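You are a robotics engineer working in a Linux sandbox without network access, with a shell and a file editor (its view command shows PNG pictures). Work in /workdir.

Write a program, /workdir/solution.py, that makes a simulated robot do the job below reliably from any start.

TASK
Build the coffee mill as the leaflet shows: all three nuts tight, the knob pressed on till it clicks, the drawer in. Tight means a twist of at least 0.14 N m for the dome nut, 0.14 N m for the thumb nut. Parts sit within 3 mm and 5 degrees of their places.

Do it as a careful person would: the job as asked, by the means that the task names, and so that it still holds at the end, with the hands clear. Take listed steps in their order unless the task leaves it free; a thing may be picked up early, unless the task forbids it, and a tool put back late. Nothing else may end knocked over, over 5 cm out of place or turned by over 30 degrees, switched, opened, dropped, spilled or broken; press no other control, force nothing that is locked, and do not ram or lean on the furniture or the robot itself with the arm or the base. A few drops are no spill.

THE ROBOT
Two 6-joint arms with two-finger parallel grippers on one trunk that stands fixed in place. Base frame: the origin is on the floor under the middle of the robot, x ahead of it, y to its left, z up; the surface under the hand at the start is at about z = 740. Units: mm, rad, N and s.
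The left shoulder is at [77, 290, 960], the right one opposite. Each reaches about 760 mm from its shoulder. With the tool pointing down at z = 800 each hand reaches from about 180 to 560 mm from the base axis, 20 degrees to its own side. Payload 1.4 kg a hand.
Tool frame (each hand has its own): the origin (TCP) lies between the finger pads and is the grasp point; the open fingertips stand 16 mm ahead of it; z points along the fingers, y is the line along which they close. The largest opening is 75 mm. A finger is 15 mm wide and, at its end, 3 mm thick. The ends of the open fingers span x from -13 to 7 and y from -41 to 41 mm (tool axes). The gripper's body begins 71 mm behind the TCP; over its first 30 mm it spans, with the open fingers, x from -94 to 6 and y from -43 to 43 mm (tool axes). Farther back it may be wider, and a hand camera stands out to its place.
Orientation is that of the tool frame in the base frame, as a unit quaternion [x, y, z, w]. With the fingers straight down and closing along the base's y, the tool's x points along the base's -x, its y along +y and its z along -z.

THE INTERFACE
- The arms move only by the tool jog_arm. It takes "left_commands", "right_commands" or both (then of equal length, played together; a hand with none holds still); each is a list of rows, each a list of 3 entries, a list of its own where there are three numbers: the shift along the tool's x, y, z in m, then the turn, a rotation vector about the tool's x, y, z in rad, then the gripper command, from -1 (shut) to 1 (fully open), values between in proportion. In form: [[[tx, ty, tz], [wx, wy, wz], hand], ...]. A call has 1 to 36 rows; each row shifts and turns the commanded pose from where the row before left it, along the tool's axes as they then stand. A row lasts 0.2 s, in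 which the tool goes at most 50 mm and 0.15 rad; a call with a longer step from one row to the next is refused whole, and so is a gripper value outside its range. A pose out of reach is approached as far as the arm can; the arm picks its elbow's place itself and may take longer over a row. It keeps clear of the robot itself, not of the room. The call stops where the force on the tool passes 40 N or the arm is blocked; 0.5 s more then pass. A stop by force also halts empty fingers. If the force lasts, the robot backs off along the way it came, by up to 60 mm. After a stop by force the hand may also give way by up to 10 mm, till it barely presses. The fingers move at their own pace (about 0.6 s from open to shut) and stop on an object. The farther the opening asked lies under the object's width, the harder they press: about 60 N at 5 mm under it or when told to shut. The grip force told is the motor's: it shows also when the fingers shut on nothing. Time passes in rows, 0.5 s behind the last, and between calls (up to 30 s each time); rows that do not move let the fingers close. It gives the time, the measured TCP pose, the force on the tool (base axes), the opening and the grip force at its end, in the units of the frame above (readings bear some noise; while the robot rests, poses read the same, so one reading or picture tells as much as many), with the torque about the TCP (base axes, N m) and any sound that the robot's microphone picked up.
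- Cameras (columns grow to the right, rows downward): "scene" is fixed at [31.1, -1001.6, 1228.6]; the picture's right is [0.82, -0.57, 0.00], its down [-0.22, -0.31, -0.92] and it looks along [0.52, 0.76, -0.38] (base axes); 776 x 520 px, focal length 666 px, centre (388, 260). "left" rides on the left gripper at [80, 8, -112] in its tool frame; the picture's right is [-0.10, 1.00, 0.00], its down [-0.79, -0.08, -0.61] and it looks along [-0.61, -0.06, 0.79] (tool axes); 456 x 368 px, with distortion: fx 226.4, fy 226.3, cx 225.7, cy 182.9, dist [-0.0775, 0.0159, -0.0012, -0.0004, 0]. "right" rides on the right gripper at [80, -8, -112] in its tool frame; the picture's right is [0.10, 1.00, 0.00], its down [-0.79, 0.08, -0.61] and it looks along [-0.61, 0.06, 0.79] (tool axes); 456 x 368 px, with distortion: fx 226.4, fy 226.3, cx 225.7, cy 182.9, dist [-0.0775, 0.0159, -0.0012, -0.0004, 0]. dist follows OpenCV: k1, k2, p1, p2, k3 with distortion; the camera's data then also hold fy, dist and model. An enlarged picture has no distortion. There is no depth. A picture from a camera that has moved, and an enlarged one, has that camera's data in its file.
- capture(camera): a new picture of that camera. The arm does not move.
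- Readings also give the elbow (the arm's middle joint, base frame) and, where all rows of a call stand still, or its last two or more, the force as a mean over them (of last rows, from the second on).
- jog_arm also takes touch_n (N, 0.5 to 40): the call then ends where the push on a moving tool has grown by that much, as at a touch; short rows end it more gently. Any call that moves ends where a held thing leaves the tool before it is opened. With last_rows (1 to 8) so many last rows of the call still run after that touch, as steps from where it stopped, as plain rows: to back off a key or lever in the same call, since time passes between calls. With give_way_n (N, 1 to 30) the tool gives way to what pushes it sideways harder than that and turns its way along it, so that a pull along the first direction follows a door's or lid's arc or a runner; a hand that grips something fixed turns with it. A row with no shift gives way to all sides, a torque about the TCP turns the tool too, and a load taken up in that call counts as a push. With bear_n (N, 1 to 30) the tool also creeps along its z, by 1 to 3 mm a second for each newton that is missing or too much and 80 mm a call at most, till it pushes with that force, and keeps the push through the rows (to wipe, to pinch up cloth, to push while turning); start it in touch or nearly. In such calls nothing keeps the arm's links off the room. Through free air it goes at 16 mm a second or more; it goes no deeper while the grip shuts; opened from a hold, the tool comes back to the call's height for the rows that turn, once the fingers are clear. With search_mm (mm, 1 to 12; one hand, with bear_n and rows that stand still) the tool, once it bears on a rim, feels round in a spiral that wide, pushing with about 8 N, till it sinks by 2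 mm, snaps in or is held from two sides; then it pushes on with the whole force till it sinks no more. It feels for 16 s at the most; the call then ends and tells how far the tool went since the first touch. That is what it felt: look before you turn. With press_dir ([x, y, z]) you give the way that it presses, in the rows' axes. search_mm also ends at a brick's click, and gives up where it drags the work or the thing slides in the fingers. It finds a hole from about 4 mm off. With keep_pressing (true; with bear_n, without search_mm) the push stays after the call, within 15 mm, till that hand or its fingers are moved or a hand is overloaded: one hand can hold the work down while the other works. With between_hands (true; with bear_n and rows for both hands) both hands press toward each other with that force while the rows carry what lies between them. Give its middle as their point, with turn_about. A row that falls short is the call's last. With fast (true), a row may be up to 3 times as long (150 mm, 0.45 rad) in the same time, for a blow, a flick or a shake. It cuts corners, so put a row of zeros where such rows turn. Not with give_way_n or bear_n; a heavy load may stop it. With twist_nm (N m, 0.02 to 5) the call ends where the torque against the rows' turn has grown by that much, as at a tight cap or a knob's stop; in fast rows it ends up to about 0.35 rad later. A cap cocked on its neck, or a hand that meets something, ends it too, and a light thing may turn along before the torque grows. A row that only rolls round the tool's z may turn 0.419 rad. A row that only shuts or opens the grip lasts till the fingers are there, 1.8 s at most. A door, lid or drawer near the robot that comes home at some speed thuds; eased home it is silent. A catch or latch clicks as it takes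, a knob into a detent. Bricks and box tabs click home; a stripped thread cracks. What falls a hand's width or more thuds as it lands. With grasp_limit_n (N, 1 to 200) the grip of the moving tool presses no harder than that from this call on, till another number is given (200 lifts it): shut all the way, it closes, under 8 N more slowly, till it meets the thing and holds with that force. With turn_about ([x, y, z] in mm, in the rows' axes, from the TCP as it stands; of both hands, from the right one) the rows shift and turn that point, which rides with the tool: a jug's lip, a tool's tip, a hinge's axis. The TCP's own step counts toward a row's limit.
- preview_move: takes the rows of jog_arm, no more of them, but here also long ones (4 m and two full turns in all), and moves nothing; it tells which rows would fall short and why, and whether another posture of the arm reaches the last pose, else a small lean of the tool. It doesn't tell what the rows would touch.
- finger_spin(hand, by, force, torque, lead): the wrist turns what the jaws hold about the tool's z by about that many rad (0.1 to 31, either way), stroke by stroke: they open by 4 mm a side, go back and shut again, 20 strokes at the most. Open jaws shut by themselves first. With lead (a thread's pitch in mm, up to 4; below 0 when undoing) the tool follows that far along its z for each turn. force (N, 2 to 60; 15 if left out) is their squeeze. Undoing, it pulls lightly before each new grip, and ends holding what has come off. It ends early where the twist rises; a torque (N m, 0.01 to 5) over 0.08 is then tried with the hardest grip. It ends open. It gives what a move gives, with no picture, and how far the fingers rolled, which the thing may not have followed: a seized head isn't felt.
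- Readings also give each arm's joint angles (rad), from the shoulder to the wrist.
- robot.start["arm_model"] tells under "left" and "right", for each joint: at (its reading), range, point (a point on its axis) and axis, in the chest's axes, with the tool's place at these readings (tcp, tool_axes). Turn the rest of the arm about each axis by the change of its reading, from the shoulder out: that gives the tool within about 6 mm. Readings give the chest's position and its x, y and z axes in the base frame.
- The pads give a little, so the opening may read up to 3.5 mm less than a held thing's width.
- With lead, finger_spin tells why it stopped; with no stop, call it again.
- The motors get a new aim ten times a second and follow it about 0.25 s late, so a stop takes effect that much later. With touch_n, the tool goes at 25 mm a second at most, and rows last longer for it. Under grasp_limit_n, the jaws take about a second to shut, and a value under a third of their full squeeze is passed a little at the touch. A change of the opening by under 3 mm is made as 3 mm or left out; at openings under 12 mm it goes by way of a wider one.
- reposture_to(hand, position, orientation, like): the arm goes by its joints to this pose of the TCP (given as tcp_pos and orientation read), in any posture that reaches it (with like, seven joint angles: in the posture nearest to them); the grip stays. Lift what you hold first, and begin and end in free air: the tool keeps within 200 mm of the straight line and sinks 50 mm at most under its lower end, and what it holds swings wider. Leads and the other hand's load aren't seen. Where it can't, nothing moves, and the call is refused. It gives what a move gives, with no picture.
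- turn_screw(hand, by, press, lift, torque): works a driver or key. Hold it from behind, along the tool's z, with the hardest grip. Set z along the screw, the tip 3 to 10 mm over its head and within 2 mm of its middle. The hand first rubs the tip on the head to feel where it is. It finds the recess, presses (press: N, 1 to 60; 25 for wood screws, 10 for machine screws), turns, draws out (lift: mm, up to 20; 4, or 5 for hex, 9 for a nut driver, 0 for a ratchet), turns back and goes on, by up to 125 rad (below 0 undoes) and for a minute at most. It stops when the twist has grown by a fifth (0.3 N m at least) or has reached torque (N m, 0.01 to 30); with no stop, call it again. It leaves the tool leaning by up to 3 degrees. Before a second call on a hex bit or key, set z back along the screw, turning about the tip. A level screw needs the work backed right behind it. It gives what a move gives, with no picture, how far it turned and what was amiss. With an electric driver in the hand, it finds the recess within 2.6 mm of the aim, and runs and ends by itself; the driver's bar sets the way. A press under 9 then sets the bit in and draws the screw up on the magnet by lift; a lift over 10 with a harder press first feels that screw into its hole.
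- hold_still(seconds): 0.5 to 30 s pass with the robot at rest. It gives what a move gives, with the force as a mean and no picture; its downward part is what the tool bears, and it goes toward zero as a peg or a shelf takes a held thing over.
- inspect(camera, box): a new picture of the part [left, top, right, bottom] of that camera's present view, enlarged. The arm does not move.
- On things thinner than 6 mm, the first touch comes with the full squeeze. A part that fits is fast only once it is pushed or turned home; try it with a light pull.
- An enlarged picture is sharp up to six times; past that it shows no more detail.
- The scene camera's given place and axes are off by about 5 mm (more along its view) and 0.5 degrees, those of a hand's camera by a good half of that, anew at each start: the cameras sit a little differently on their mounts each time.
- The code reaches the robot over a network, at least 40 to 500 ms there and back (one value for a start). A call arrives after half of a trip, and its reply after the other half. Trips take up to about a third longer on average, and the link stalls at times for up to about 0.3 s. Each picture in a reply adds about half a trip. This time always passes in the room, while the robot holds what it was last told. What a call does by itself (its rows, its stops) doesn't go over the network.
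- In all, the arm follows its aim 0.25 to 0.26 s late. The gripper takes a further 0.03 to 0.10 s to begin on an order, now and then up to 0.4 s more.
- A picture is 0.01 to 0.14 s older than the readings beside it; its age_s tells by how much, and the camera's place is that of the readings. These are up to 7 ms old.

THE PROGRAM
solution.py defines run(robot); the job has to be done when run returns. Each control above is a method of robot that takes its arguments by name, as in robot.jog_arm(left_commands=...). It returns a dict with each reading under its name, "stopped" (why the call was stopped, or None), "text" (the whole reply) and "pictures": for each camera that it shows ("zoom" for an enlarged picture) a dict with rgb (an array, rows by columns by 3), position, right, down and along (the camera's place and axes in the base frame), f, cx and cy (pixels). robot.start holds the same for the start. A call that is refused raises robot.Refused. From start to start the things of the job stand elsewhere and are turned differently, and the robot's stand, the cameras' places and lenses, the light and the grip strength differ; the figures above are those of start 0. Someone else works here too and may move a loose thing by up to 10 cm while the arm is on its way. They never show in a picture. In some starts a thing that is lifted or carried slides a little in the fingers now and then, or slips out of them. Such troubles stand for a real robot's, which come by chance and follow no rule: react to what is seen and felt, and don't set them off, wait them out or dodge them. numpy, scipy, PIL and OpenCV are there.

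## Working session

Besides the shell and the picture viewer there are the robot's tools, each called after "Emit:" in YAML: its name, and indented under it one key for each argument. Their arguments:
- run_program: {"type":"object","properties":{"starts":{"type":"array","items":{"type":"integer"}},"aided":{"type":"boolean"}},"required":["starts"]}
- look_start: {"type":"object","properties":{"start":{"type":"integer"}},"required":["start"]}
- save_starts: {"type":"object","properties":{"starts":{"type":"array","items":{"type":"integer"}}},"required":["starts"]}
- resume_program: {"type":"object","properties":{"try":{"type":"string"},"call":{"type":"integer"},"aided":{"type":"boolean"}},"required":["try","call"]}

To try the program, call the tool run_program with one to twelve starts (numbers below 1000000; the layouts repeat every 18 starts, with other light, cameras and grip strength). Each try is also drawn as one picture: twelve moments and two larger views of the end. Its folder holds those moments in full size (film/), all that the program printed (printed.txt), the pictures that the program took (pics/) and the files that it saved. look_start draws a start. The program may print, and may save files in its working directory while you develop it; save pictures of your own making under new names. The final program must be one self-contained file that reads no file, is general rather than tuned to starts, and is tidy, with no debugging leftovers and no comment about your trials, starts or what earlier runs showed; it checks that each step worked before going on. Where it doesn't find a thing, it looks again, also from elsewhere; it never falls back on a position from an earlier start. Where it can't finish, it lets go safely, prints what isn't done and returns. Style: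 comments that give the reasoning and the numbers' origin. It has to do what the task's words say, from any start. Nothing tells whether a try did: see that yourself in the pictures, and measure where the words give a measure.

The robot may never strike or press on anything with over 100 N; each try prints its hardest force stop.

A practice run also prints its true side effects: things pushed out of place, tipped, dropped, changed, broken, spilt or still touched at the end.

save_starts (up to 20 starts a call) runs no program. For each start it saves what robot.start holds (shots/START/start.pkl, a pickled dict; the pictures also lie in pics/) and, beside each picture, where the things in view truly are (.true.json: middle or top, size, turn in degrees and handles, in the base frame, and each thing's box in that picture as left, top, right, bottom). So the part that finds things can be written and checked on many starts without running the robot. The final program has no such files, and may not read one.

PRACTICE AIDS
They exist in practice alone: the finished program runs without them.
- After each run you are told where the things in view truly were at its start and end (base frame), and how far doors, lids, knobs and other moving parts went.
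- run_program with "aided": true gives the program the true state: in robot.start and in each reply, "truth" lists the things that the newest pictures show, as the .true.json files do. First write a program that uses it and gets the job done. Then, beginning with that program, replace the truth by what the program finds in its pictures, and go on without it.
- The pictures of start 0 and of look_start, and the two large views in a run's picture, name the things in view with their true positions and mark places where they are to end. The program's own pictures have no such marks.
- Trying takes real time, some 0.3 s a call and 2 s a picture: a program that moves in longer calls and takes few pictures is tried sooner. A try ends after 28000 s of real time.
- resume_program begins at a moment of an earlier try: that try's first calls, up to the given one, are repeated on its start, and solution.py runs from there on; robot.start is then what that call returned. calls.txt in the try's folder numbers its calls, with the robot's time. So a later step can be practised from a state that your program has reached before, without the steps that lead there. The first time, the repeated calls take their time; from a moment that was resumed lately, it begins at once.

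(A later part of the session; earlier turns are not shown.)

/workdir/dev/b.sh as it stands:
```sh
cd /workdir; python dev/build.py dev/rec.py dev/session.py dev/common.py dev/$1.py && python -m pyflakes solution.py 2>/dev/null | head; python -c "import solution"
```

```bash
cd /workdir && cat src/55_find.py src/60_hands.py
```

```text
# ---------------------------------------------------------------------------------------------
# Finding the parts
# ---------------------------------------------------------------------------------------------

PAINTS = ["red", "brown", "wood", "brass", "black", "steel"]
LOOKS = {paint: np.eye(6, dtype=np.float32)[k] for k, paint in enumerate(PAINTS)}
LOOKS["steel"] = np.float32([0, 0, 0, 0, 0.8, 1])
LOOKS["dark"] = np.float32([0, 0, 0, 0, 1, 0.7])
LOOKS["black"] = np.float32([0, 0, 0, 0, 1, 0.3])
LOOKS["any"] = np.ones(6, np.float32)
CUTS = {"box": (6, 84), "drawer": (4, 32), "hopper": (5, 40), "ring burr": (4, 30), "lid": (1,),
        "crank": (4,), "setting ring": (4,), "knob": (13,), "spindle": (8,)}
MISTAKEN = {"spindle": 2, "crank": 2, "drawer": 4, "knob": 6}       # turns that the votes can't tell apart
# Largest and plainest first, since each one found explains away its pixels.
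INVENTORY = ["box", "drawer", "hopper", "lid", "stand", "crank", "ring burr", "knob", "thumb nut",
             "thumb nut", "spindle", "sleeve", "setting ring", "dome nut"]


def leeway(name, T, solids=()):
    """How a part on the table may be off. The long spindle may rest with its tip on another."""
    middle = apply(T, SHAPES[name].middle)
    ways = [np.eye(6)[:, :2] * 6, lever([EZ], middle, T[:3, 3]) * (0.3 if name == "knob" else 0.08)]
    if name == "spindle" and any(SHAPES[name].gap(T, *solid) < 3 for solid in solids):
        ways.append(lever([unit(np.cross(EZ, T[:3, 2]))], apply(T, (0, 0, 7)), T[:3, 3]) * 0.06)
    return np.hstack(ways)


def seek(name, T, views, blockers=()):
    """The best agreement and its pose, of those on a grid round T; near ones are preferred.

    The spindle's sides mirror the table, and only at a fine grain outdo the edge of its shadow."""
    shape, middle = SHAPES[name], apply(T, SHAPES[name].middle)
    grain = 0.8 if name == "spindle" else np.clip(shape.radius / 35, 1.2, 3)
    count, step = 11 if name == "spindle" else 8, 1.7 * grain
    grid = np.insert(np.mgrid[-count:count + 1, -count:count + 1].reshape(2, -1).T, 2, 0, 1)
    turnings = np.arange(-(count // 2), count // 2 + 1) if name in ALIKE or name in LYING else np.zeros(1)
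    scores = agreement(shape, T, views, blockers, turnings * step / shape.radius, grid * step, grain)
    far = (norm(grid) ** 2 + turnings[:, None] ** 2) / count ** 2
    row, column = np.unravel_index((scores - 0.1 * far).argmax(), scores.shape)
    turn = rot(EZ * turnings[row] * step / shape.radius)
    return scores[row, column], pose(middle + grid[column] * step, turn) @ shifted(T, -middle)


def faced(T, views):
    """The box's pose turned by quarters, so that its front and studs are where the views show them.

    A front that would be in view but isn't there counts against a turn, so a hidden one is found too."""
    def front(T):
        squarely = [unit(apply(T, SHAPES["front"].middle) - view.eye) @ T[:3, 1] for view in views]
        scores = [agreement(SHAPES["front"], T, [view]).item() for view in views]
        return sum(max(weight, 0) * (score - 0.25) for weight, score in zip(squarely, scores) if score)

    T = max(T @ turns(4)[:2], key=lambda T: agreement(SHAPES["studs"], T, views))
    return max(T @ turns(2), key=front)


class Finder:
    """Finds parts on the table in pictures of known pose.

    A place inside a part shows that part's paint in every picture. So all pictures vote on the
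    paint at each place, a part's cross-section is matched to the votes, and the best few places
    are put to the test by fitting the part's edges."""

    CELL = 2 * TableMap.CELL

    def __init__(self, table, views):
        self.table, self.views, self.solids = table, views, []
        self.grid = table.points(np.moveaxis(np.mgrid[:table.SHAPE[0]:2, :table.SHAPE[1]:2], 0, -1) + 0.5)
        self.on_table = table.inside(self.grid) > -5
        self.paints, self.worths = zip(*map(self.paints_in, views))

    def paints_in(self, view):
        """The share of each paint (0 to 255) where the picture falls on the table, and its worth."""
        image, worth = self.table.lay(view)
        light = np.log(image + 1)
        small, worth = light[::4, ::4], worth[::2, ::2] * (worth[::2, ::2] > 0.2)
        bare = (worth[::2, ::2] > 0) & self.on_table[::2, ::2] & (np.ptp(small, axis=-1) < 0.4)
        plain = np.median(small[bare], 0) if bare.any() else np.zeros(3, np.float32)
        bare &= np.ptp(small - plain, axis=-1) < 0.12
        # The table's own colour round each place stands for the light and the camera's cast.
        for tolerance, sigma in ((0.5, 8), (0.25, 4), (0.15, 3)):
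            weight = (bare & (np.abs(small - plain).max(-1) < tolerance)).astype(np.float32)[..., None]
            plain = ((cv2.GaussianBlur(small * weight, (0, 0), sigma) + 0.01 * plain)
                     / (cv2.GaussianBlur(weight, (0, 0), sigma)[..., None] + 0.01))
        light -= cv2.resize(plain, light.shape[1::-1])
        # In linear light, gloss adds alike to all three colours and so leaves this hue alone.
        # It was measured as 0 for the red, 0.22 for the brown, 0.44 for wood and 0.58 for brass.
        red, green, blue = cv2.split(np.exp(2.2 * light))
        hue = (green - blue) / np.maximum(red - blue, 1e-3)
        coloured = (red - blue > 0.3 * red) & (red > 0.06) & (hue < 0.75)
        grey = light[..., 1]
        # Steel is as grey as the table, but glints and has sharp contrasts, which shadows lack.
        sharp = cv2.morphologyEx(grey, cv2.MORPH_GRADIENT, np.ones((3, 3), np.uint8)) > 0.24
        paint = np.where(coloured, np.digitize(hue, [0.1, 0.33, 0.51]),
                         np.where(grey < -0.65, 4, np.where(sharp | (grey > 0.17), 5, 6)))
        shares = [cv2.resize(np.uint8(255) * (paint == k), worth.shape[::-1], interpolation=cv2.INTER_AREA)
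                  for k in range(len(PAINTS))]
        return np.array(shares), np.minimum(worth, 1.2)

    def explain(self, shape, T):
        """Leave a known solid's paint and edges out from now on."""
        self.solids.append((shape, T))
        for view, worth in zip(self.views, self.worths):
            view.cover(shape, T, round(min(1 + 1.5 * view.scale_at(apply(T, shape.middle)), 6)))
            pixels = self.table.spread(view.project(self.table.coarse))[::2, ::2]
            worth[~view.shows(pixels, 0)] = 0

    def index(self, points):
        """Column and row in the grid."""
        return ((points - self.grid[0, 0]) / self.CELL)[..., 1::-1]

    def votes(self, height, paints):
        """For each of the paints, the share of the pictures that show it so high over each place."""
        total, weight = 0, 0.5      # one poor picture alone doesn't carry the vote
        for view, shares, worth in zip(self.views, self.paints, self.worths):
            scale = (view.eye[2] - TABLE) / (view.eye[2] - TABLE - height)
            if scale > 0:
                stretch = np.c_[scale * np.eye(2), (1 - scale) * self.index(view.eye)]
                layers = np.array([cv2.warpAffine(layer, stretch, worth.shape[::-1], flags=cv2.WARP_INVERSE_MAP + 1)
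                                   for layer in (worth, *(worth * np.tensordot(
                                       LOOKS[paint], shares, 1) / 255 for paint in paints))])
                total, weight = total + layers[1:], weight + layers[0]
        return total / weight

    def candidates(self, name, count):
        """The poses at which the part's cross-section best matches the votes."""
        shape, rest = SHAPES[name], resting(name)
        heights, paints = CUTS.get(name, (6,)), sorted(set(shape.paints))
        votes = [self.votes(height, ["any"] + paints) for height in heights]
        half = int((shape.radius + 40) / self.CELL)
        flat = np.moveaxis(np.mgrid[-half:half + 1, -half:half + 1], 0, -1) * self.CELL
        best, yaws = np.full(self.on_table.shape, -9.0), np.zeros(self.on_table.shape)
        for turn in turns(36 if name in ALIKE or name in LYING else 1):
            score = 0
            for height, (other, *own) in zip(heights, votes):
                depths = np.maximum.reduceat(shape.heights(turn @ rest, np.insert(flat, 2, height, -1)),
                                             shape.firsts, -1)
                depth, painted = depths.min(-1), np.array(shape.paints)[depths.argmin(-1)]
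                inside, near, far = (weight / weight.sum() for weight in (
                    np.clip(0.5 - depth / self.CELL, 0, 1), abs(depth - 8) < 4, abs(depth - 30) < 10))
                # Just outside there is other paint, and farther out mostly bare table.
                score = score - min(0.7, 18 / shape.radius) * cv2.filter2D(other, -1, far)
                for paint, vote in zip(paints, own):
                    share = inside * (painted == paint)
                    if share.any():
                        score = score + cv2.filter2D(vote, -1, share - share.sum() * near)
            yaws[score / len(heights) > best] = yaw_of(turn)
            best = np.maximum(best, score / len(heights))
        best[~self.on_table] = -9
        for solid, T in self.solids:
            near = norm(self.grid - apply(T, solid.middle)) < solid.radius + 20
            best[near] = np.where(solid.distance(T, self.grid[near] + 8 * EZ) < 5, -9, best[near])
        peaks = np.argwhere(best == cv2.dilate(best, np.ones((9, 9), np.uint8)))
        peaks = sorted(map(tuple, peaks), key=lambda peak: -best[peak])[:count]
        return [(best[peak], upright(*self.grid[peak], yaws[peak]) @ rest) for peak in peaks]

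    def best_views(self, shape, T, count):
        """The views that show most of a shape, and only one of them from each place."""
        points = apply(T, shape.knots[::len(shape.knots) // 20 + 1])
        worths = [np.mean(view.shows(view.project(points), 5)) ** 2 * min(view.scale_at(points.mean(0)), 1.3)
                  for view in self.views]
        best = {tuple(view.eye.round()): (worth, view) for worth, view in sorted(zip(worths, self.views), key=first)}
        return [view for worth, view in sorted(best.values(), key=first)[-count:] if worth > 0.05]

    def test(self, name, T):
        """Seek a part's edges round about the pose T; gives how well they agree, and the pose."""
        shape, middle = SHAPES[name], apply(T, SHAPES[name].middle)
        views = self.best_views(shape, T, 9 if name == "box" else 5)
        starts = [seek(name, pose(middle) @ turn @ shifted(T, -middle), views)
                  for turn in turns(MISTAKEN.get(name, 1))]
        results = [(0.0, T)]
        for _, T in sorted(starts, key=first)[-2:]:
            T = fit(shape, T, views, leeway(name, T, self.solids), 4)[0]
            if name == "box":
                T = fit(shape, faced(T, views), views, leeway(name, T), 3)[0]
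            if all(shape.gap(T, *solid) > -5 for solid in self.solids):
                results.append((agreement(shape, T, views).item(), T))
        return max(results, key=first)

    def find(self, thing):
        """The likeliest poses of a thing with their scores, the best first.

        Where it was last seen is tried first; where it was sought in vain counts for less."""
        def places():
            if thing.T is not None:
                yield 0.45, upright(*thing.middle[:2], TABLE, yaw_of(thing.T)) @ resting(thing.name)
            yield from self.candidates(thing.name, 6)

        results = []
        for vote, T in places():
            score, T = self.test(thing.name, T)
            wrong = sum(norm(apply(T, thing.shape.middle) - place) < 15 for place in thing.mistakes)
            if score > 0.1 or vote > 0.25:
                results.append((score + min(vote, 4 * score) - 0.2 * wrong, T))
            if score > 0.45 and vote > 0.4 and not wrong:
                break
        return sorted(results, key=first, reverse=True)


# ---------------------------------------------------------------------------------------------
# Handling things
# ---------------------------------------------------------------------------------------------

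PARK = np.array([-1.3, 0.1, 1.6, 1.4, 1.57, 0])     # an arm swung out to its side
SURVEY = np.array([(-0.8, 0.05, 1.7, 1.45, 1.57, 0.2), (-0.6, 0.65, 1.1, 1.25, 1.45, 0.6),
                   (0, 0.75, 0.95, 1.25, 1.7, -0.5), (0.45, 0.7, 1.0, 1.25, 1.57, 0.2),
                   (0.9, 0.25, 1.6, 1.4, 1.4, 0.4), (0.3, 0.0, 1.75, 1.45, 1.7, -0.6),
                   (0, 0.3, 1.5, 1.35, 1.85, -1.65), (0, -0.15, 1.8, 1.3, 1.4, 0.05),
                   (0.1, 0.4, 1.4, 1.35, 1.57, 1.4)])
STANDING = np.diag([6, 6, 0, 0, 0, 0.08])[:, [0, 1, 5]]     # how a thing on the table may be off


class Hands:
    """Both arms, with the eyes that guide them."""

    HOVER = 40 * EZ                 # over a grasp, where the hand stops to look
    SWEEP = 135.0                   # mm round the TCP that a turning hand needs, and some to spare
    ELBOW_ROOM = 50.0               # mm beside the box, for the hand to take a thing there

    def __init__(self, robot):
        self.robot = robot
        self.lane = None                # the box's way to where the mill is built
        self.surveys = 0
        self.stock = [Thing(name) for name in INVENTORY]
        self.left, self.right = self.arms = [Arm(robot, side) for side in ("left", "right")]
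        self.eyes = Eyes(robot)
        self.bench = Bench(self.arms)

    def survey(self):
        """Pictures of the whole table. The first survey also maps it, and calibrates by the map."""
        eyes, shots = self.eyes, []
        new = eyes.map.edges is None
        elsewhere = np.sin(2.4 * self.surveys) * np.array([0.2, 0, 0, 0, 0, 0.2])
        self.surveys += 1
        for arm in sorted(self.arms, key=lambda arm: -norm(arm.chain.base - eyes.scene.eye)):
            self.park(self.other(arm))
            arm.opening = Arm.OPEN
            stations = [q for q in SURVEY + elsewhere if min(self.bench.headroom(arm, [arm.true_pose(q)])) > 30]
            for q in stations:
                arm.bias = np.zeros(6)
                self.travel(arm, q)
                if new and arm not in eyes.mounted:
                    eyes.find_mount(arm)
                shots.append((arm, eyes.capture(arm) if new else eyes.look(arm), arm.q, arm.slack))
        # The arm nearer to the scene camera came last, and now gets out of its sight.
        self.travel(arm, min([PARK, *stations], key=lambda q: eyes.hidden_by(arm.body(q))))
        tiles = eyes.scene_tiles([TRUNK] + [arm.body(arm.q) for arm in self.arms])
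        if new:
            eyes.calibrate(tiles, shots)
        return tiles + [view for _, view, _, _ in shots]

    def take_stock(self):
        """Find all that lies on the table. What is fitted stays on the box, and the stand is screwed down."""
        finder, box, doubtful = Finder(self.eyes.map, self.survey()), self.stock[0], {}
        before, fitted = box.T, [thing for thing in self.stock if thing.seat is not None]
        for thing in [box] + fitted + [thing for thing in self.stock[1:] if thing not in fitted]:
< truncated lines 259-300 >
...r; slowly with a part, so that it doesn't roll far if it slips."""
        for _ in range(2):
            stations = self.bench.route(arm, q)
            if stations is None:
                self.rise(arm, 45)
                stations = self.bench.route(arm, q)
            if stations is None:
                raise Trouble(f"the {arm.side} hand finds no free way")
            stopped = arm.follow(arm.sweep_to(stations, 0.35 if arm.held else 1), surely=True)
            self.carry(arm)
            if stopped != "out of reach":
                break
        if stopped:
            raise Trouble(f"the {arm.side} arm was stopped on its way ({stopped})")

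    def go(self, arm, T):
        if self.other(arm).held is None:
            self.park(self.other(arm))
        arm.bias = np.zeros(6)
        self.travel(arm, arm.angles(T))

    def park(self, arm):
        if abs(arm.q[0] - PARK[0]) > 0.1:
            arm.bias = np.zeros(6)
            self.travel(arm, PARK)

    def slide(self, arm, T, speed=60, **options):
        stopped = arm.follow(arm.line_to(T, speed), **options)
        self.carry(arm)
        return stopped

    def rise(self, arm, height):
        """Straight up as far as the arm gets, and on from there with the shoulder alone."""
        start = arm.T
        part = next((part for part in (1, 0.7, 0.4) if arm.reaches(shifted(start, part * height * EZ))), 0)
        if part:
            self.slide(arm, shifted(start, part * height * EZ), free=arm.held is None)
        if part < 1:
            rest = (1 - part) * height / arm.levers(arm.q, (0, 0, 0))[2, 1]
            arm.follow(arm.sweep_to([arm.q + np.eye(6)[1] * rest], 0.4))
            self.carry(arm)

    def carry(self, arm):
        thing = arm.held
        if thing:
            thing.T = arm.T @ arm.hold
            if arm.width < 0.3 * arm.gripped:
                arm.held, arm.load = None, 0.0
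                raise Trouble(f"the {thing.name} has slipped out of the fingers")

    def grip(self, arm, opening, **options):
        arm.opening = opening
        arm.play([arm.command] * 3, False, **options)
        arm.gripped = arm.width

    # Seeing

    def close_up(self, arm, wide, points):
        return self.eyes.enlarged(arm.side, wide, points, 8)

    def refit(self, thing, views, freedom, reach, part_of=None, starts=None):
        """Correct a thing's pose by the views; gives the share of its outline that they bear out."""
        blockers = [(shape, T) for shape, T in self.bench.solids([thing, part_of], whole=False)
                    if shape.distance(T, thing.middle) < 200]
        T, borne = max((fit(thing.shape, start, views, freedom, reach, blockers)
                        for start in starts or [thing.T]), key=lambda result: result[1])
        self.note("refit", thing, T, borne, views, blockers)
        if borne > 0.3:
            thing.T = T
        return borne

    def find_again(self, thing, views):
        """Seek a thing on the table within a few centimetres of where it should be."""
        blockers = [solid for solid in self.bench.solids([thing], whole=False)
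                    if solid[0].distance(solid[1], thing.middle) < 200]
        thing.T = seek(thing.name, thing.T, views, blockers)[1]
        if self.refit(thing, views, leeway(thing.name, thing.T, blockers), 4) < 0.2:
            thing.mistakes.append(thing.middle)
            thing.seat = thing.seat if thing.home else None
            raise Trouble(f"the {thing.name} is not where it should be")

    def note(self, *what):
        pass

    def in_hand(self, arm):
        """How a held thing may be off: the pads centre it, but it may slide and pivot between them."""
        axes = arm.T[:3, :3]
        return np.hstack([np.vstack([axes * [2, 0.4, 2], np.zeros((3, 3))]),
                          lever(axes.T, apply(arm.T, (0, 0, 11)), arm.held.T[:3, 3]) * [0.01, 0.03, 0.01]])

    def watch(self, arm, point, but, slopes=(20, 30, 40)):
        """Bring the other hand's camera to where it sees the point across the first one's view."""
        other = self.other(arm)
        other.opening = Arm.OPEN
        home = np.arctan2(*(other.chain.base - point)[1::-1])
        first = unit((apply(arm.T, arm.mount[:3, 3]) - point)[:2])
        probes = point + block(9, 9, (-6, 10))
        solids, options = self.bench.solids(but, other), []
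        for swing, slope, distance in product(np.radians(range(-60, 61, 20)), np.radians(slopes),
                                              (270, 330, 390)):
            way = heading(home + swing)
            eye = point + distance * (way * np.cos(slope) + EZ * np.sin(slope))
            # So leaned, the camera looks straight at the point and has much table below it.
            R = hand_axes(home + swing + np.pi, np.radians(53) - slope)
            tool = pose(eye - R @ other.mount[:3, 3], R)
            aside = norm((apply(tool, gripper(Arm.OPEN).knots) - point)[:, :2]).min()
            if other.chain.margin(other.chain.solve(tool)) > 0.15 and aside > self.SWEEP:
                hidden = np.any([shape.hides(T, probes, eye) for shape, T in solids], 0).mean()
                options.append((2 * hidden + (way[:2] @ first) ** 2 + abs(swing) / 4 + slope / 2
                                + distance / 600, tool))
        for _, tool in sorted(options, key=lambda option: option[0]):
            if min(self.bench.headroom(other, [tool])) > 25:
                other.bias = np.zeros(6)
                self.travel(other, other.angles(tool))
                return other
        return None

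    # Picking up and putting down

    def options(self, thing, places, approach, arms, grasps):
        return {(arm, grasp): (cost + grasp.cost / 2, place) for arm in arms if grasps
                for grasp, (cost, place) in self.bench.holds(arm, thing, places, grasps, approach).items()}

    def picks(self, thing):
        places = thing.T @ turns(ALIKE.get(thing.name, 24))
        return (self.options(thing, places, self.HOVER, self.arms, GRASPS[thing.name])
                or self.options(thing, places, self.HOVER, self.arms, ROUGH.get(thing.name, [])))

    @staticmethod
    def best(picks, drops):
        """The cheapest grasp that serves at both ends: cost, arm, grasp, and the two places."""
        return min(((picks[key][0] + drops[key][0], *key, picks[key][1], drops[key][1])
                    for key in picks if key in drops), key=lambda way: way[0], default=None)

    def spots(self, thing):
        """Free places on the table for a thing, the handiest for the left arm first."""
        grid = self.eyes.map.coarse[::4, ::4].reshape(-1, 3)
        size = norm(apply(resting(thing.name), thing.shape.knots)[:, :2]).max()
        reach = norm((grid - self.left.chain.base)[:, :2])
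        cost = np.abs(reach - 380) + 0.15 * norm(grid - thing.middle)
        rim = self.eyes.map.inside(grid) - 0.6 * size
        cost += np.where(rim < 25, np.inf, np.maximum(70 - rim, 0))
        for other in self.bench.things:
            if other is not thing:
                room = other.shape.distance(other.T, grid + [0, 0, 8]) - size
                cost += np.where(room < 10, np.inf, 2 * np.maximum(45 - room, 0))
        cost[beside(self.lane, grid) < size + 25] = np.inf
        cost[beside(self.lane[-1:], grid) < size + self.ELBOW_ROOM] = np.inf
        return grid[[k for k in np.argsort(cost) if cost[k] < np.inf]]

    def relay(self, thing, picks, drops):
        """A way to set a thing down where it can be taken in one of the grasps that drops needs."""
        alike = turns(ALIKE.get(thing.name, 24))
        plain = thing.name not in ALIKE and thing.name not in LYING
        spots = self.spots(thing)[:120]

        def choice(offers, places):
            found = {}
            for arm in self.arms:
                grasps = sorted((g for a, g in offers if a is arm), key=lambda g: offers[arm, g][0])
                if grasps:
                    found |= self.options(thing, places, self.HOVER, [arm], grasps[:8])
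            return found

        ways = []
        for spot in spots if picks else []:
            for turn in turns(1 if plain else 12):
                places = pose(spot) @ turn @ resting(thing.name) @ alike
                first = self.best(picks, choice(picks, places))
                second = first and self.best(choice(drops, places), drops)
                if second and self.bench.room(thing.shape, places[0], [thing]) > 8:
                    ways.append((first[0] + second[0], *first[1:]))
            if len(ways) >= (3 if plain else 8):
                break
        return min(ways, key=lambda way: way[0], default=None)

    def fetch(self, thing, goals, approach, arms, grasps=None):
        """Take a thing so that one of the arms can bring it to one of the goals; gives both."""
        grasps = grasps or GRASPS[thing.name]
        for _ in range(6):
            drops = self.options(thing, goals, approach, arms, grasps)
            picks = self.picks(thing)
            way = self.best(picks, drops)
            direct = way is not None
            way = way or self.relay(thing, picks, drops)
            self.note("plan", thing, len(picks), len(drops), direct, way)
            if way is None:
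                raise Trouble(f"no grasp was found for the {thing.name}")
            _, arm, grasp, thing.T, goal = way
            if self.pick(arm, thing, grasp):
                if direct:
                    return arm, goal
                self.put_down(arm, goal)
        raise Trouble(f"the {thing.name} could not be picked up")

    def move_aside(self, thing):
        """Gives whether there was a way to do it."""
        picks = self.picks(thing)
        way = self.relay(thing, picks, {(self.left, g): (g.cost, None) for g in GRASPS[thing.name]})
        self.note("plan", thing, len(picks), 0, False, way)
        if way is not None:
            _, arm, grasp, thing.T, goal = way
            if self.pick(arm, thing, grasp):
                self.put_down(arm, goal)
        return way is not None

    def take(self, arm, thing, grasp, hover=HOVER):
        """Close the fingers on a thing; gives whether they hold it as meant."""
        arm.opening, arm.grasp = grasp.opening, grasp
        self.go(arm, shifted(thing.T @ grasp.T, hover))
        self.find_again(thing, [self.close_up(arm, self.eyes.look(arm), apply(thing.T, thing.shape.knots))])
        tool = thing.T @ grasp.T
        self.slide(arm, shifted(tool, 14 * EZ))
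        arm.settle(shifted(tool, 14 * EZ), 3)
        self.slide(arm, tool, 25)
        arm.settle(tool, 1.3, (0, 0, TIP))
        self.grip(arm, 0)
        self.note("shut", arm, tool)
        rough = grasp in ROUGH.get(thing.name, [])
        if abs(arm.width + 1.8 - grasp.width) > (6.5 if rough or thing.name == "box" else 3) or arm.width < 0.5:
            self.grip(arm, grasp.opening)
            self.rise(arm, self.HOVER[2])
            return False
        # The fingers have pushed it to their middle, and perhaps turned it.
        across, pads = arm.T[:3, 1], apply(arm.T, (0, 0, TIP - 3))
        thing.T = shifted(thing.T, across * (across @ (arm.T - tool)[:3, 3]))
        if thing.name == "spindle":
            askew = np.arcsin(across @ thing.T[:3, 2]) * np.sign(np.cross(across, thing.T[:3, 2])[2])
            thing.T = pose(pads, rot(EZ * askew)) @ shifted(thing.T, -pads)
        arm.held, arm.hold = thing, inv(arm.T) @ thing.T
        arm.load_point = apply(arm.hold, thing.shape.middle)
        return True

    def pick(self, arm, thing, grasp):
        if not self.take(arm, thing, grasp):
            return False
        above, thing.seat = shifted(arm.T, self.HOVER), None
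        arm.bear(WEIGHT.get(thing.name, 0.1))
        self.slide(arm, above, free=False)
        self.note("lifted", arm, above)
        arm.settle(above, 7, turn=0.06, tries=3)
        self.lift_off(arm)
        return True

    def lift_off(self, arm):
        """Raise a held thing straight up, if it is on the mill."""
        thing, box = arm.held, self.stock[0]
        if beside(box.T[None], thing.middle[None]) < 25:
            top = max(apply(other.T, other.shape.knots)[:, 2].max() for other in self.bench.things
                      if other is box or other.seat is not None)
            for _ in range(4):
                rest = top + 5 - apply(thing.T, thing.shape.knots)[:, 2].min()
                if rest < 0:
                    return
                self.rise(arm, min(rest + 10, 60))
            raise Trouble(f"the {thing.name} does not come off the mill")

    def check_hold(self, arm, views):
        self.carry(arm)
        borne = self.refit(arm.held, views, self.in_hand(arm), 3)
        arm.hold = inv(arm.T) @ arm.held.T
        return borne

    def put_down(self, arm, goal):
        thing = arm.held
        # However it has turned in the fingers, the hand keeps the heading that was planned for it.
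        askew = rotvec((goal @ arm.grasp.T @ arm.hold @ inv(goal))[:3, :3])[2]
        middle = apply(goal, thing.shape.middle)
        goal = pose(middle, rot(EZ * askew)) @ shifted(goal, -middle)
        self.go(arm, shifted(goal @ inv(arm.hold), self.HOVER))
        self.eyes.look(arm)
        tool = goal @ inv(arm.hold)
        self.slide(arm, shifted(tool, 8 * EZ), free=False)
        arm.settle(shifted(tool, 8 * EZ), 3)
        self.slide(arm, shifted(tool, -1 * EZ), 20, free=False)
        self.note("down", arm, tool)
        self.release(arm)
        thing.T = shifted(goal, (thing.T - goal)[:3, 3] * [1, 1, 0])
        self.rise(arm, self.HOVER[2])
        self.find_again(thing, [self.eyes.look(arm)])

    def release(self, arm):
        arm.bear(0)
        self.carry(arm)
        self.grip(arm, arm.grasp.opening)
        arm.held = None

    def lay_down(self, arm):
        thing = arm.held
        self.lift_off(arm)
        for spot in self.spots(thing)[:120]:
            places = [T for T in pose(spot) @ turns(12) @ resting(thing.name)
                      if self.bench.room(thing.shape, T, [thing]) > 8]
            for _, goal in self.options(thing, np.reshape(places, (-1, 4, 4)), self.HOVER, [arm], [arm.grasp]).values():
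                return self.put_down(arm, goal)
        raise Trouble(f"there is no room to lay the {thing.name} down")

    def let_go(self, arm):
        """Empty a hand and draw it back. What is fitted stays, and the rest goes onto the table."""
        if arm.held and arm.held.seat is None and arm.held.name != "box":
            return self.lay_down(arm)
        arm.held, arm.load, arm.opening = None, 0.0, max(arm.opening, min(arm.width + 14, Arm.OPEN))
        arm.play([arm.q] * 4, False)
        if min(self.bench.headroom(arm, [arm.T])) < 20:
            if arm.T[2, 2] > -0.65:     # a hand that reaches in from the side goes back the same way
                self.slide(arm, shifted(arm.T, -45 * arm.T[:3, 2]))
            self.rise(arm, 45)
```

```bash
cd /workdir && export OMP_NUM_THREADS=1 OPENBLAS_NUM_THREADS=1; ls cases | grep finder; cat dev/t34.py; sh dev/b.sh e8; timeout 200 python dev/t34.py cases/044_start36_0000_finder.pkl 2>&1 | tail -20; sed -n 55,105p src/60_hands.py
```

```text
044_start36_0000_finder.pkl
044_start37_0000_finder.pkl
044_start39_0000_finder.pkl
044_start44_0000_finder.pkl
044_start50_0000_finder.pkl
044_start51_0000_finder.pkl
from off import *
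import time
for f in sys.argv[1:]:
    table,views,truth=loads_state(f); st=f.split('start')[1].split('_')[0]
    things=truth_things(truth); t=time.time(); F=Finder(table,views); out=[]; offs=[]
    for name in INVENTORY:
        th=Thing(name); G=F.find(th); T=G[0][1] if G and G[0][0]>.6 else None
        if not G or G[0][0]<.75: out.append(f'{name} doubtful '+' '.join(f'{g[0]:.2f}' for g in G))
        tr=[x for x in things if x.name==name]
        if T is None:
            out.append(f'{name} MISSING')
            if tr:
                for v,C in F.candidates(name,12):
                    s,T2=F.test(name,C); out.append(f'({v:.2f} {s:.2f} {norm(apply(T2,th.shape.middle)-tr[0].middle):.0f})')
            continue
        F.explain(th.shape,T)
        if tr:
            d=min((apply(T,th.shape.middle)-x.middle for x in tr),key=norm); offs.append((name,d))
    m=np.median([d for _,d in offs],0)
    print(st,f'{time.time()-t:.0f}s',*out,*[f'{n} {norm((d-m)[:2]):.1f}' for n,d in offs if norm((d-m)[:2])>2.5],flush=True)
36 33s dome nut doubtful 0.49 0.47 0.31 0.25 0.24 dome nut MISSING (0.31 0.16 5) (0.23 0.26 555) (0.14 0.10 248) (0.13 0.18 225) (0.11 0.02 326) (0.10 0.15 315) (0.10 0.08 821) (0.09 0.01 160) (0.09 0.01 140) (0.08 0.04 344) (0.08 0.05 290) (0.08 0.10 303) knob 2.5
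    def take_stock(self):
        """Find all that lies on the table. What is fitted stays on the box, and the stand is screwed down."""
        finder, box, doubtful = Finder(self.eyes.map, self.survey()), self.stock[0], {}
        before, fitted = box.T, [thing for thing in self.stock if thing.seat is not None]
        for thing in [box] + fitted + [thing for thing in self.stock[1:] if thing not in fitted]:
            if thing in fitted:
                thing.T = box.T @ thing.seat
            elif thing.name != "stand" or thing.T is None:
                guesses = finder.find(thing)
                score, T = guesses[0] if guesses else (0, None)
                thing.T = T if score > 0.6 else None        # true parts score 0.5 to 1.5, false ones up to 0.6
                if score < 0.75:
                    doubtful[thing] = [T for _, T in guesses[:4]]
            if thing is box and fitted:
                box.T = before if box.T is None else max(box.T @ turns(4), key=lambda T: T[:, 0] @ before[:, 0])
            if thing.T is not None:
                finder.explain(thing.shape, thing.T)
        self.bench.things = [thing for thing in self.stock if thing.T is not None]
        for thing, guesses in doubtful.items():
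            if thing is not box:
                thing.T = self.look_closer(thing, guesses)
                self.bench.things = [thing for thing in self.stock if thing.T is not None]
        self.note("stock", *[x for thing in self.stock for x in (thing.name, thing.T)])

    def look_closer(self, thing, guesses):
        """The one of the poses that a picture from nearby bears out best, or None."""
        results = [(0.2, None)]
        for T in guesses:
            point = apply(T, thing.shape.middle)
            idle = max(self.arms, key=lambda arm: norm(arm.chain.base - point))
            self.park(idle)
            arm = self.bench.room(thing.shape, T, [thing]) > -5 and self.watch(idle, point, [thing], (40, 55))
            if arm:
                view = self.close_up(arm, self.eyes.look(arm), apply(T, thing.shape.knots))
                results.append(seek(thing.name, T, [view], self.bench.solids([thing], whole=False)))
                self.note("closer", thing, *results[-1], view)
                if results[-1][0] > 0.3:
                    break
        return max(results, key=first)[1]

    def other(self, arm):
        return self.right if arm is self.left else self.left

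    # Moving

    def travel(self, arm, q):
        """Through free air; slowly with a part, so that it doesn't roll far if it slips."""
        for _ in range(2):
            stations = self.bench.route(arm, q)
            if stations is None:
                self.rise(arm, 45)
```

```bash
cd /workdir && cat src/68_seats.py src/70_job.py src/72_mill.py src/80_run.py
```

```text
# ---------------------------------------------------------------------------------------------
# The finished mill: heights over the table
# ---------------------------------------------------------------------------------------------

SEATS = {"spindle": 50.5, "ring burr": 67.2, "hopper": TOP, "thumb nut": 96.0, "lid": 133.2,
         "sleeve": 151.2, "setting ring": 163.3, "crank": 171.3, "dome nut": 179.3, "knob": 179.3}
SPINDLE_TOP = 185.0
STUD_TOP = 104.0
SHOULDERS = 16.0                    # under its tip the spindle steps out twice within so many mm
BOSS = 32.5                         # where the hopper's bore begins, over its foot
LID_BORE = 2.5                      # and the lid's


def seats_of(name, count=24, yaw=0.0):
    return pose(SEATS[name] * EZ, rot(EZ * yaw)) @ turns(count)


PITCH = 1.0                         # mm a turn, of all three threads
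LOOSE = 36                          # an opening that clears a nut by 7 mm a side
TIGHT = 0.36                        # N m: twice what is asked, as the reading is good to 0.05 or so
PIN_LENGTH = 16.0

STEADY = [Grasp("crank", (*PIN, 0), 11, 180 + aside, lean, 5.8, 13, abs(aside - 15) / 90 + (75 - lean) / 12, True)
          for aside in range(-45, 76, 15) for lean in (55, 65, 70, 75)]
# At this lean the wrist stands straight over the fingertips, so pressing doesn't bend it.
PRESS = Grasp("knob", AXIS, 22, 0, 10, 30, fitted=True)


# ---------------------------------------------------------------------------------------------
# The job
# ---------------------------------------------------------------------------------------------

class Job(Hands):
    """The leaflet's steps. The left hand builds; the right one passes things, watches and holds."""

    clicked = False                 # whether the knob was heard to snap on

    def part(self, name):
        """The loose part of that name; the one that is fitted, if none is loose."""
        things = [thing for thing in self.stock if thing.name == name]
        thing = min(things, key=lambda thing: (thing.seat is not None, thing.T is None))
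        if thing.T is None:
            raise Trouble(f"the {name} was not found")
        return thing

    # Step 1. The box stands too far out for a hand to turn the nuts, so it is drawn nearer.

    def sites(self):
        """Near enough to spin the nuts from straight above, with both studs equally far away, and
        within the right hand's reach as well. Each comes with its cost."""
        for reach, bearing in product(range(310, 411, 10), np.radians(range(-50, 11, 3))):
            site = upright(*(self.left.chain.base + reach * heading(bearing))[:2], TABLE, bearing - 3 * np.pi / 4)
            if self.eyes.map.inside(apply(site, block(74, 74, [0]))).min() > 0:
                yield max(reach - 365, 0) / 8 + abs(reach - 350) / 20 + abs(site[1, 3] - 135) / 20, site

    def plan_lane(self, sites):
        """Choose the box's way, round the stand; gives the loose things that lie in it."""
        box, options = self.part("box"), []
        outlines = {thing: thinned(apply(thing.T, thing.shape.wire) * [1, 1, 0], 8)
                    for thing in self.bench.things if thing is not box}
        for (cost, site), detour in product(sites, [(0, 0, 0), (-70, 0, 0), (-130, 0, 0), (-70, -40, 0)]):
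            lane = lane_to(box.T, detour, site)
            crowd = [thing for thing, points in outlines.items() if thing.name != "stand" and (
                crowding(lane, points, 12) or beside(lane[-1:], points).min() < 0.7 * self.ELBOW_ROOM)]
            for stand in self.bench.named("stand"):     # it is screwed down; the drawer must pass it too
                cost += crowding(np.array([*lane, site @ pose(-150 * EY)]), outlines[stand], 20) ** 2 / 20
            options.append((cost + len(crowd) + norm(detour) / 200, lane, crowd))
        if not options:
            raise Trouble("there is no room for the mill within reach")
        _, self.lane, crowd = min(options, key=first)
        return crowd

    def longest_haul(self):
        """The arm and grasp that take the box farthest along its lane, and the poses on the way."""
        hauls = [(1, None, None, None)]
        for (arm, grasp), (cost, _) in self.picks(self.part("box")).items():
            tools = self.lane @ grasp.T
            fine = [arm.chain.margin(q) > 0.1 and TRUNK.gap(np.eye(4), gripper(grasp.opening, True), tool) > 15
                    for q, tool in zip(arm.chain.solve(tools), tools)]
            count = np.argmin(fine + [False])
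            hauls.append((count - min(3 * cost, count / 2), arm, grasp, self.lane[:count]))
        _, arm, grasp, way = max(hauls, key=first)
        if arm is None:
            raise Trouble("no grasp was found for the box")
        return arm, grasp, way

    def haul(self, box, arm, grasp, way):
        """Slide the box along; bearing part of its weight eases the pull on the soft wrist."""
        if self.take(arm, box, grasp):
            arm.bear(0.4 * WEIGHT["box"])
            path = [arm.angles(T @ inv(arm.hold), 0.0) for T in way]
            stopped = arm.follow(arm.sweep_to(path, 0.3), free=False)
            self.note("hauled", arm, way[-1] @ inv(arm.hold), stopped)
            arm.play([arm.q], False)        # take the strain out before the fingers open
            self.release(arm)
            self.rise(arm, 70)
            box.T = upright(*box.T[:2, 3], TABLE, yaw_of(box.T))
            self.find_again(box, [self.eyes.look(arm)])

    def set_box(self):
        box = self.part("box")
        crowd = self.plan_lane(list(self.sites()))
        site = self.lane[-1]
        self.note("site", site, [thing.name for thing in crowd])
        for _ in range(16):
            # What is easiest to take goes first, and makes room for the rest.
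            if not any(map(self.move_aside, sorted(crowd, key=lambda thing: -beside(self.lane[:1], thing.middle[None])))):
                if any(crowding(self.lane, apply(thing.T, thing.shape.knots), 2) for thing in crowd):
                    raise Trouble("no room could be made for the box")
                if norm((site - box.T)[:3, 3]) < 15 and abs(wrap(yaw_of(site) - yaw_of(box.T))) < 0.1:
                    self.lane = box.T[None]
                    return
                self.haul(box, *self.longest_haul())
            crowd = self.plan_lane([(0, site)])
        raise Trouble("the box could not be brought within reach")

    # Measuring the mill

    def two_views(self, watcher, points):
        """Enlarged pictures of the points from the left hand and from the watching one."""
        wides = [(arm, self.eyes.look(arm)) for arm in (self.left, watcher) if arm]
        self.note("located", [wide.located for _, wide in wides])
        self.carry(self.left)
        return [self.close_up(arm, wide, points) for arm, wide in wides if wide.located or arm is self.left]

    def find_mill(self, watcher):
        box = self.part("box")
        self.refit(box, self.two_views(watcher, apply(box.T, box.shape.knots)), STANDING, 6)
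        for thing in self.bench.things:
            if thing.seat is not None:
                thing.T = box.T @ thing.seat

    def fitted(self, thing):
        thing.seat = inv(self.part("box").T) @ thing.T

    def spindle_tip(self, views=()):
        """The spindle's pin stays in its bearing, but it may lean."""
        spindle = self.part("spindle")
        if views:
            self.refit(spindle, views, np.eye(6)[:, 3:5] * 0.02, 5)
            self.fitted(spindle)
        return apply(spindle.T, (0, 0, SPINDLE_TOP - SEATS["spindle"]))

    # Fitting a part

    def bring(self, thing, seats, rise, grasps=None):
        """Fetch a part and hold it a little more than rise over one of its seats on the box.

        Gives its goal there, and the hand that watches."""
        box, arm = self.part("box"), self.left
        _, goal = self.fetch(thing, box.T @ seats, (rise + 8) * EZ, [arm], grasps)
        seat = inv(box.T) @ goal
        self.go(arm, self.over(goal, rise + 12))
        watcher = self.watch(arm, goal[:3, 3] + rise * EZ, [thing])
        self.find_mill(watcher)
        return box.T @ seat, watcher

    def over(self, goal, rise):
        """The left tool's pose that has the held part so high over the goal."""
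        return shifted(goal, rise * EZ) @ inv(self.left.hold)

    def measure(self, watcher, *points):
        """See how the part sits in the fingers; gives the views, which also show the points."""
        arm = self.left
        views = self.two_views(watcher, np.vstack([apply(arm.held.T, arm.held.shape.knots), *points]))
        self.check_hold(arm, views)
        return views

    def line_up(self, goal, rise, mouth=0.0, turn=0.02):
        arm = self.left
        self.slide(arm, self.over(goal, rise + 5), 40, free=False)
        self.eyes.look(arm)
        arm.settle(self.over(goal, rise + 2.5), 0.7, apply(arm.hold, (0, 0, mouth)), turn)
        self.note("before", arm, self.over(goal, rise))

    def enter(self, goal, rise, depth, mouth=0.0, turn=0.02, twist=0.0):
        """Lower the held part through a narrow place, which it meets so high over the goal.

        A part that only fits at the right turn is also twisted to and fro if it sticks."""
        arm = self.left
        point = apply(arm.hold, (0, 0, mouth))
        self.line_up(goal, rise, mouth, turn)
        inside = self.over(goal, rise - depth)
        for radius in (0.3, 1.3, 2.5, None) if twist else (2, 3.5, None):
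            if arm.creep(inside, point, 1.3 * turn):
                self.carry(arm)
                self.note("inside", arm, inside)
                return
            self.note("stuck", arm, inside)
            if radius:
                self.wiggle(shifted(inside, (arm.T - inside)[2, 3] * EZ), radius, twist)
        self.carry(arm)
        raise Trouble(f"the {arm.held.name} does not go in")

    def wiggle(self, tool, radius, twist=0.0):
        """Feel for the hole in a small circle, pressing lightly."""
        arm, weight = self.left, self.left.load
        axis = apply(tool, arm.hold[:3, 3])
        arm.bear(weight - 2.5)
        tools = [pose(axis + radius * heading(angle), rot(EZ * twist * np.sin(2 * angle))) @ shifted(tool, -axis)
                 for angle in np.linspace(0, 2 * np.pi, 29 if twist else 10)]
        arm.follow([arm.angles(T, 0.0) for T in tools + [tool] * 2], free=False)
        arm.bear(weight)

    def set_home(self, goal, watcher, rise):
        """Press the held part onto its seat, leave it there, and see that it sits right."""
        arm, thing = self.left, self.left.held
        self.slide(arm, self.over(goal, 0), 30, free=False)
        arm.bear(-4)
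        self.note("pressed", arm, self.over(goal, 0))
        self.measure(watcher)
        self.note("seat", inv(goal) @ thing.T)
        if abs(thing.T[2, 3] - goal[2, 3]) > 2:
            raise Trouble(f"the {thing.name} does not reach its seat")
        self.leave(goal, watcher, rise)

    def leave(self, goal, watcher, rise):
        arm, thing = self.left, self.left.held
        self.release(arm)
        self.fitted(thing)
        self.rise(arm, rise + 8)
        views = self.two_views(watcher, apply(thing.T, thing.shape.knots))
        self.refit(thing, views, np.diag([1, 1, 2, 0.02, 0.02, 0.02]), 4)
        self.note("left", inv(goal) @ thing.T, inv(self.part("box").T) @ thing.T)
        self.fitted(thing)
        off = change_between(goal, thing.T)
        # The crank hangs down until its nut is on.
        slant = np.radians(25 if thing.name == "crank" else 6)
        thing.home = norm(off[:2]) < 4 and abs(off[2]) < 2.5 + 3 * (thing.name == "crank") and norm(off[3:5]) < slant
        if not thing.home:
            raise Trouble(f"the {thing.name} does not sit right")

    def set_spindle(self):
        clear = TOP - SEATS["spindle"] + 5
        goal, watcher = self.bring(self.part("spindle"), seats_of("spindle"), clear)
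        self.measure(watcher)
        self.enter(goal, 7, 5)          # the pin is 7 mm long
        self.set_home(goal, watcher, clear + 12)

    def over_spindle(self, name, seats, grasps=None):
        """Bring a part over the spindle's tip; gives its goal, that goal in line with the tip, and the watcher."""
        clear = SPINDLE_TOP - SEATS[name]
        goal, watcher = self.bring(self.part(name), seats, clear, grasps)
        tip = self.spindle_tip(self.measure(watcher, self.spindle_tip() - 25 * EZ))
        return goal, shifted(goal, (tip - goal[:3, 3]) * [1, 1, 0]), watcher

    def set_burr(self):
        goal, in_line, watcher = self.over_spindle("ring burr", seats_of("ring burr"))
        clear = SPINDLE_TOP - SEATS["ring burr"]
        self.slide(self.left, self.over(in_line, clear + 5))
        self.slide(self.left, self.over(in_line, clear - 35))
        self.enter(goal, TOP - SEATS["ring burr"], 5)
        self.set_home(goal, watcher, clear)

    def set_hopper(self):
        goal, in_line, watcher = self.over_spindle("hopper", seats_of("hopper", 2, np.pi / 4))
        clear = SPINDLE_TOP - SEATS["hopper"]
        self.enter(in_line, clear - BOSS, SHOULDERS, BOSS)
        self.enter(goal, STUD_TOP - TOP, 4, turn=0.007, twist=0.03)
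        self.set_home(goal, watcher, clear)

    def set_lid(self):
        _, in_line, watcher = self.over_spindle("lid", seats_of("lid"))
        clear = SPINDLE_TOP - SEATS["lid"]
        self.slide(self.left, self.over(in_line, clear + 5))
        # Its bore is wide for the spindle, but narrow for the hopper's boss, on which the sleeve sits.
        self.enter(in_line, SEATS["sleeve"] - SEATS["lid"] - LID_BORE, 6, LID_BORE)
        self.set_home(in_line, watcher, clear)

    def slip_on(self, name):
        goal, in_line, watcher = self.over_spindle(name, seats_of(name))
        clear = SPINDLE_TOP - SEATS[name]
        self.enter(in_line, clear, SHOULDERS)
        self.set_home(goal, watcher, clear)

    # The whole

    def steps(self):
        return [("box", self.set_box), ("spindle", self.set_spindle), ("ring burr", self.set_burr),
                ("hopper", self.set_hopper),
                ("first thumb nut", lambda: self.set_thumb_nut(STUDS[0])),
                ("second thumb nut", lambda: self.set_thumb_nut(STUDS[1])),
                ("lid", self.set_lid), ("sleeve", lambda: self.slip_on("sleeve")),
                ("setting ring", lambda: self.slip_on("setting ring")), ("crank", self.set_crank),
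                ("dome nut", self.set_dome_nut), ("knob", self.set_knob), ("click of the knob", self.press_knob),
                ("drawer", self.set_drawer), ("closing of the drawer", self.shut_drawer)]

    def start_afresh(self):
        """With empty hands, and a new look at everything."""
        for arm in self.arms:
            self.let_go(arm)
        for thing in self.bench.things[1:]:     # what was let slip on the spindle has slid down it
            over = inv(self.stock[0].T) @ thing.T
            if thing.seat is None and norm(over[:2, 3]) < 8 and 40 < over[2, 3] < SPINDLE_TOP and thing.name in SEATS:
                thing.seat = upright(*over[:2, 3], SEATS[thing.name], yaw_of(over))
        self.take_stock()

    def attempt(self, step):
        """Gives whether the step has worked out, in a few tries."""
        for tries in range(5):
            try:
                if tries or not self.bench.things:
                    self.start_afresh()
                step()
                return True
            except (Trouble, self.robot.Refused) as trouble:
                self.note("trouble")
                print(f"Trying again: {trouble}.")
        return False

    def retire(self):
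        for move, arm in product((self.let_go, self.park), self.arms):
            try:
                move(arm)
            except (Trouble, self.robot.Refused) as trouble:
                print(f"While drawing the hands back: {trouble}.")


def run(robot):
    job = Job(robot)
    steps = job.steps()
    while steps and job.attempt(steps[0][1]):
        del steps[0]
    job.retire()
    print("Not done: " + ", ".join(name for name, _ in steps) if steps else "The mill is built.")
```

```bash
cd /workdir && cat dev/common.py dev/session.py dev/rec.py | head -220; (nohup sh -c 'while true; do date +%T; free -m | sed -n 2p; ps -eo rss,cmd --sort=-rss | head -3 | cut -c1-100; sleep 120; done' > /tmp/mem.log 2>&1 &)
```

```text
def _note(self, kind, *a):
    t = f'[{self.robot.n} {self.robot.t:.0f}s]'
    if kind == 'refit':
        th, T, borne, views, bl = a; dbg(t, 'refit', th.name, round(borne, 2), diff(th.T, T), 'at', show(T), 'snap', _SN[0] + 1)
        for v in views: snap(v, [(th.shape, T)], th.name, blockers=bl)
    elif kind == 'closer':
        th, sc, T, v = a; dbg(t, 'closer', th.name, round(sc, 2), show(T), 'snap', _SN[0] + 1); snap(v, [(th.shape, T)], 'closer ' + th.name)
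    elif kind == 'trouble':
        import traceback; e = _sys.exc_info(); tb = traceback.extract_tb(e[2])
        dbg(t, '!! TROUBLE', e[1], '@', '>'.join(f.name for f in tb[1:]), '|', *[extra(x.reply)[:150] for x in self.arms[:1]])
    elif kind == 'stock':
        tr = [x for e in self.robot.log[-60:] for x in truth_things(e[3].get('truth') or [])]; out = []
        for n, T in zip(a[::2], a[1::2]):
            o = [norm(x.middle - apply(T, SHAPES[n].middle)) for x in tr if x.name == n] if T is not None else None
            out.append(f'{n} MISSING' if T is None else f'{n} off {min(o):.0f}' if o and min(o) > 10 else '')
        dbg(t, 'stock', *filter(None, out))
    elif kind == 'plan':
        th, np_, nd, direct, way = a
        dbg(t, 'plan', th.name, np_, nd, 'direct' if direct else 'relay', way and (round(way[0], 2), way[1].side, (GRASPS[th.name] + ROUGH.get(th.name, [])).index(way[2]), show(way[3]), '->', show(way[4])), 'cpu', round(_time.process_time()))
    elif a and isinstance(a[0], Arm): dbg(t, kind, a[0].side, diff(a[1], a[0].T), 'F', a[0].force, 'w', a[0].width, extra(a[0].reply)[:200], *a[2:])
    else: dbg(t, kind, *[show(x) if np.shape(x) == (4, 4) else x for x in a])
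Hands.note = _note
def run(robot):
    import traceback
    robot = Recorder(robot); got = resumed(robot)
    try:
        job, label = got or (Job(robot), None)
        steps = job.steps(); names = [None] + [n for n, _ in steps]
        for n, f in steps[names.index(label):]:
            if not job.attempt(f): dbg('!! GAVE UP', n); break
            checkpoint(job, n)
            if n == LAST: break
        job.retire(); dbg('== end', robot.t)
    except Exception: dbg('!! CRASH', traceback.format_exc())
    finally:
        pickle.dump(robot.log, open('log.pkl', 'wb')); pickle.dump(robot.start, open('start.pkl', 'wb'))
# ---- development only: checkpoints ----
import types, io, glob, os
_mod = types.ModuleType('millmod'); _mod.__dict__.update(globals()); _sys.modules['millmod'] = _mod
for _k, _v in list(globals().items()):
    if isinstance(_v, type) and _v.__module__ in (globals().get('__name__'), 'builtins') and _k[0] != '_' and _v.__qualname__ == _k and _k not in dir(__import__('builtins')):
        _v.__module__ = 'millmod'
class _P(pickle.Pickler):
    def persistent_id(s, o):
        if isinstance(o, Recorder): return ('robot',)
        if isinstance(o, Shape):
            for k, v in SHAPES.items():
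                if v is o: return ('shape', k)
        if isinstance(o, View): o.cache = {}
        return None
def loads_state(f, robot=None):
    class U(pickle.Unpickler):
        def persistent_load(s, p): return robot if p[0] == 'robot' else SHAPES[p[1]]
    return U(open(f, 'rb')).load()
def checkpoint(job, label):
    r = job.robot; r.hold_still(seconds=0.5)
    _P(open(f'ck_{r.n:04d}_{label.replace(" ", "_")}.pkl', 'wb')).dump((job, r.n, r.t))
    dbg(f'== checkpoint {label}: call {r.n} t={r.t} cpu={_time.process_time():.0f}')
def resumed(robot):
    """the checkpoint whose readings match this start, if it is a resumed try"""
    if robot.start['time'] < 1: return None
    me = os.path.basename(os.getcwd()).split('start')[-1]
    for f in sorted(glob.glob(f'/workdir/runs/*_start{me}/ck_*.pkl'), reverse=True):
        idx = open(os.path.dirname(f) + '/out.txt').read()
        n = int(os.path.basename(f)[3:7])
        ts = [float(l.split('t=')[1].split()[0]) for l in idx.split('\n') if l.startswith('== checkpoint') and f'call {n} ' in l]
        if ts and -0.06 < robot.start['time'] - ts[0] < (0.06 if '_start' in f and int(f.split('/')[-2][:3]) > 14 else 1.5):
            job, robot.n, robot.t = loads_state(f, robot); dbg('resumed from', f); return job, os.path.basename(f)[8:-4].replace('_', ' ')
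    raise RuntimeError(f'no checkpoint for {robot.start["time"]}')
_SN = [0]
def snap(view, items, label, scale=2, blockers=()):
    im = cv2.resize((255 * (view.rgb / 255.) ** 0.8).astype(np.uint8), None, fx=scale, fy=scale, interpolation=cv2.INTER_CUBIC)
    for sh, T in items:
        p, _ = sh.outline(T, view, blockers, count=250)
        if len(p) == 0: continue
        for x, y in np.rint((view.project(apply(T, p)) + 0.5) * scale - 0.5).astype(int): im[max(y - 1, 0):y + 1, max(x - 1, 0):x + 1] = (0, 255, 0)
    _SN[0] += 1; os.makedirs('snaps', exist_ok=True)
    cv2.imwrite(f'snaps/{_SN[0]:03d}_{label.replace(" ", "_")}.jpg', im[..., ::-1])
def show(T): return np.r_[T[:3, 3], np.degrees([yaw_of(T), tilt_of(T)])]
def diff(A, B): return change_between(A, B) * [1, 1, 1, 57.3, 57.3, 57.3]
TRUTH_NAMES = {'mill box': 'box', 'burr spindle': 'spindle', 'ring burr': 'ring burr', 'mill hopper': 'hopper', 'hopper lid': 'lid', 'spacer sleeve': 'sleeve', 'grind setting ring': 'setting ring', 'mill crank': 'crank', 'grounds drawer': 'drawer', 'thumb nut': 'thumb nut', 'dome nut': 'dome nut', 'crank knob': 'knob'}
def truth_things(truth):
    out = []
    for t in truth:
        n = TRUTH_NAMES.get(t['name'])
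        if n is None or 'centre' not in t or any(o.name == n and norm(o.middle - t['centre']) < 3 for o in out): continue
        R = rot(EZ * np.radians(t['yaw'])) @ rot(EX * np.radians(t['tilt']))
        out.append(Thing(n, pose(np.array(t['centre']) - R @ SHAPES[n].middle, R)))
    return out
# ---- development only ----
import pickle, time as _time, sys as _sys
np.set_printoptions(precision=2, suppress=True, linewidth=200)
_OUT = None
def dbg(*a):
    global _OUT
    if _OUT is None: _OUT = open('out.txt', 'w')
    print(*a, file=_OUT, flush=True)
_KEYS = ('time', 'chest', 'tcp_pos', 'orientation', 'wrist_', 'grip_width', 'grasp_force', 'joint angles', 'elbow', 'mean force', 'joints allow')
def extra(r):
    return ' | '.join(l for l in r['text'].split('\n') if not any(k in l[:28] for k in _KEYS))
class Recorder:
    def __init__(s, robot):
        s.robot = robot; s.start = robot.start; s.Refused = robot.Refused; s.n = 0; s.log = []; s.t = 0
    def __getattr__(s, name):
        f = getattr(s.robot, name)
        def call(**k):
            s.n += 1
            r = f(**k)
            s.t = r.get('time', s.t)
            s.log.append((s.n, name, k, {a: b for a, b in r.items() if a != 'pictures'}))
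            return r
        return call
def strip(v):
    import copy
    v = copy.copy(v); v.cache = {}
    return dict(v.__dict__)
```

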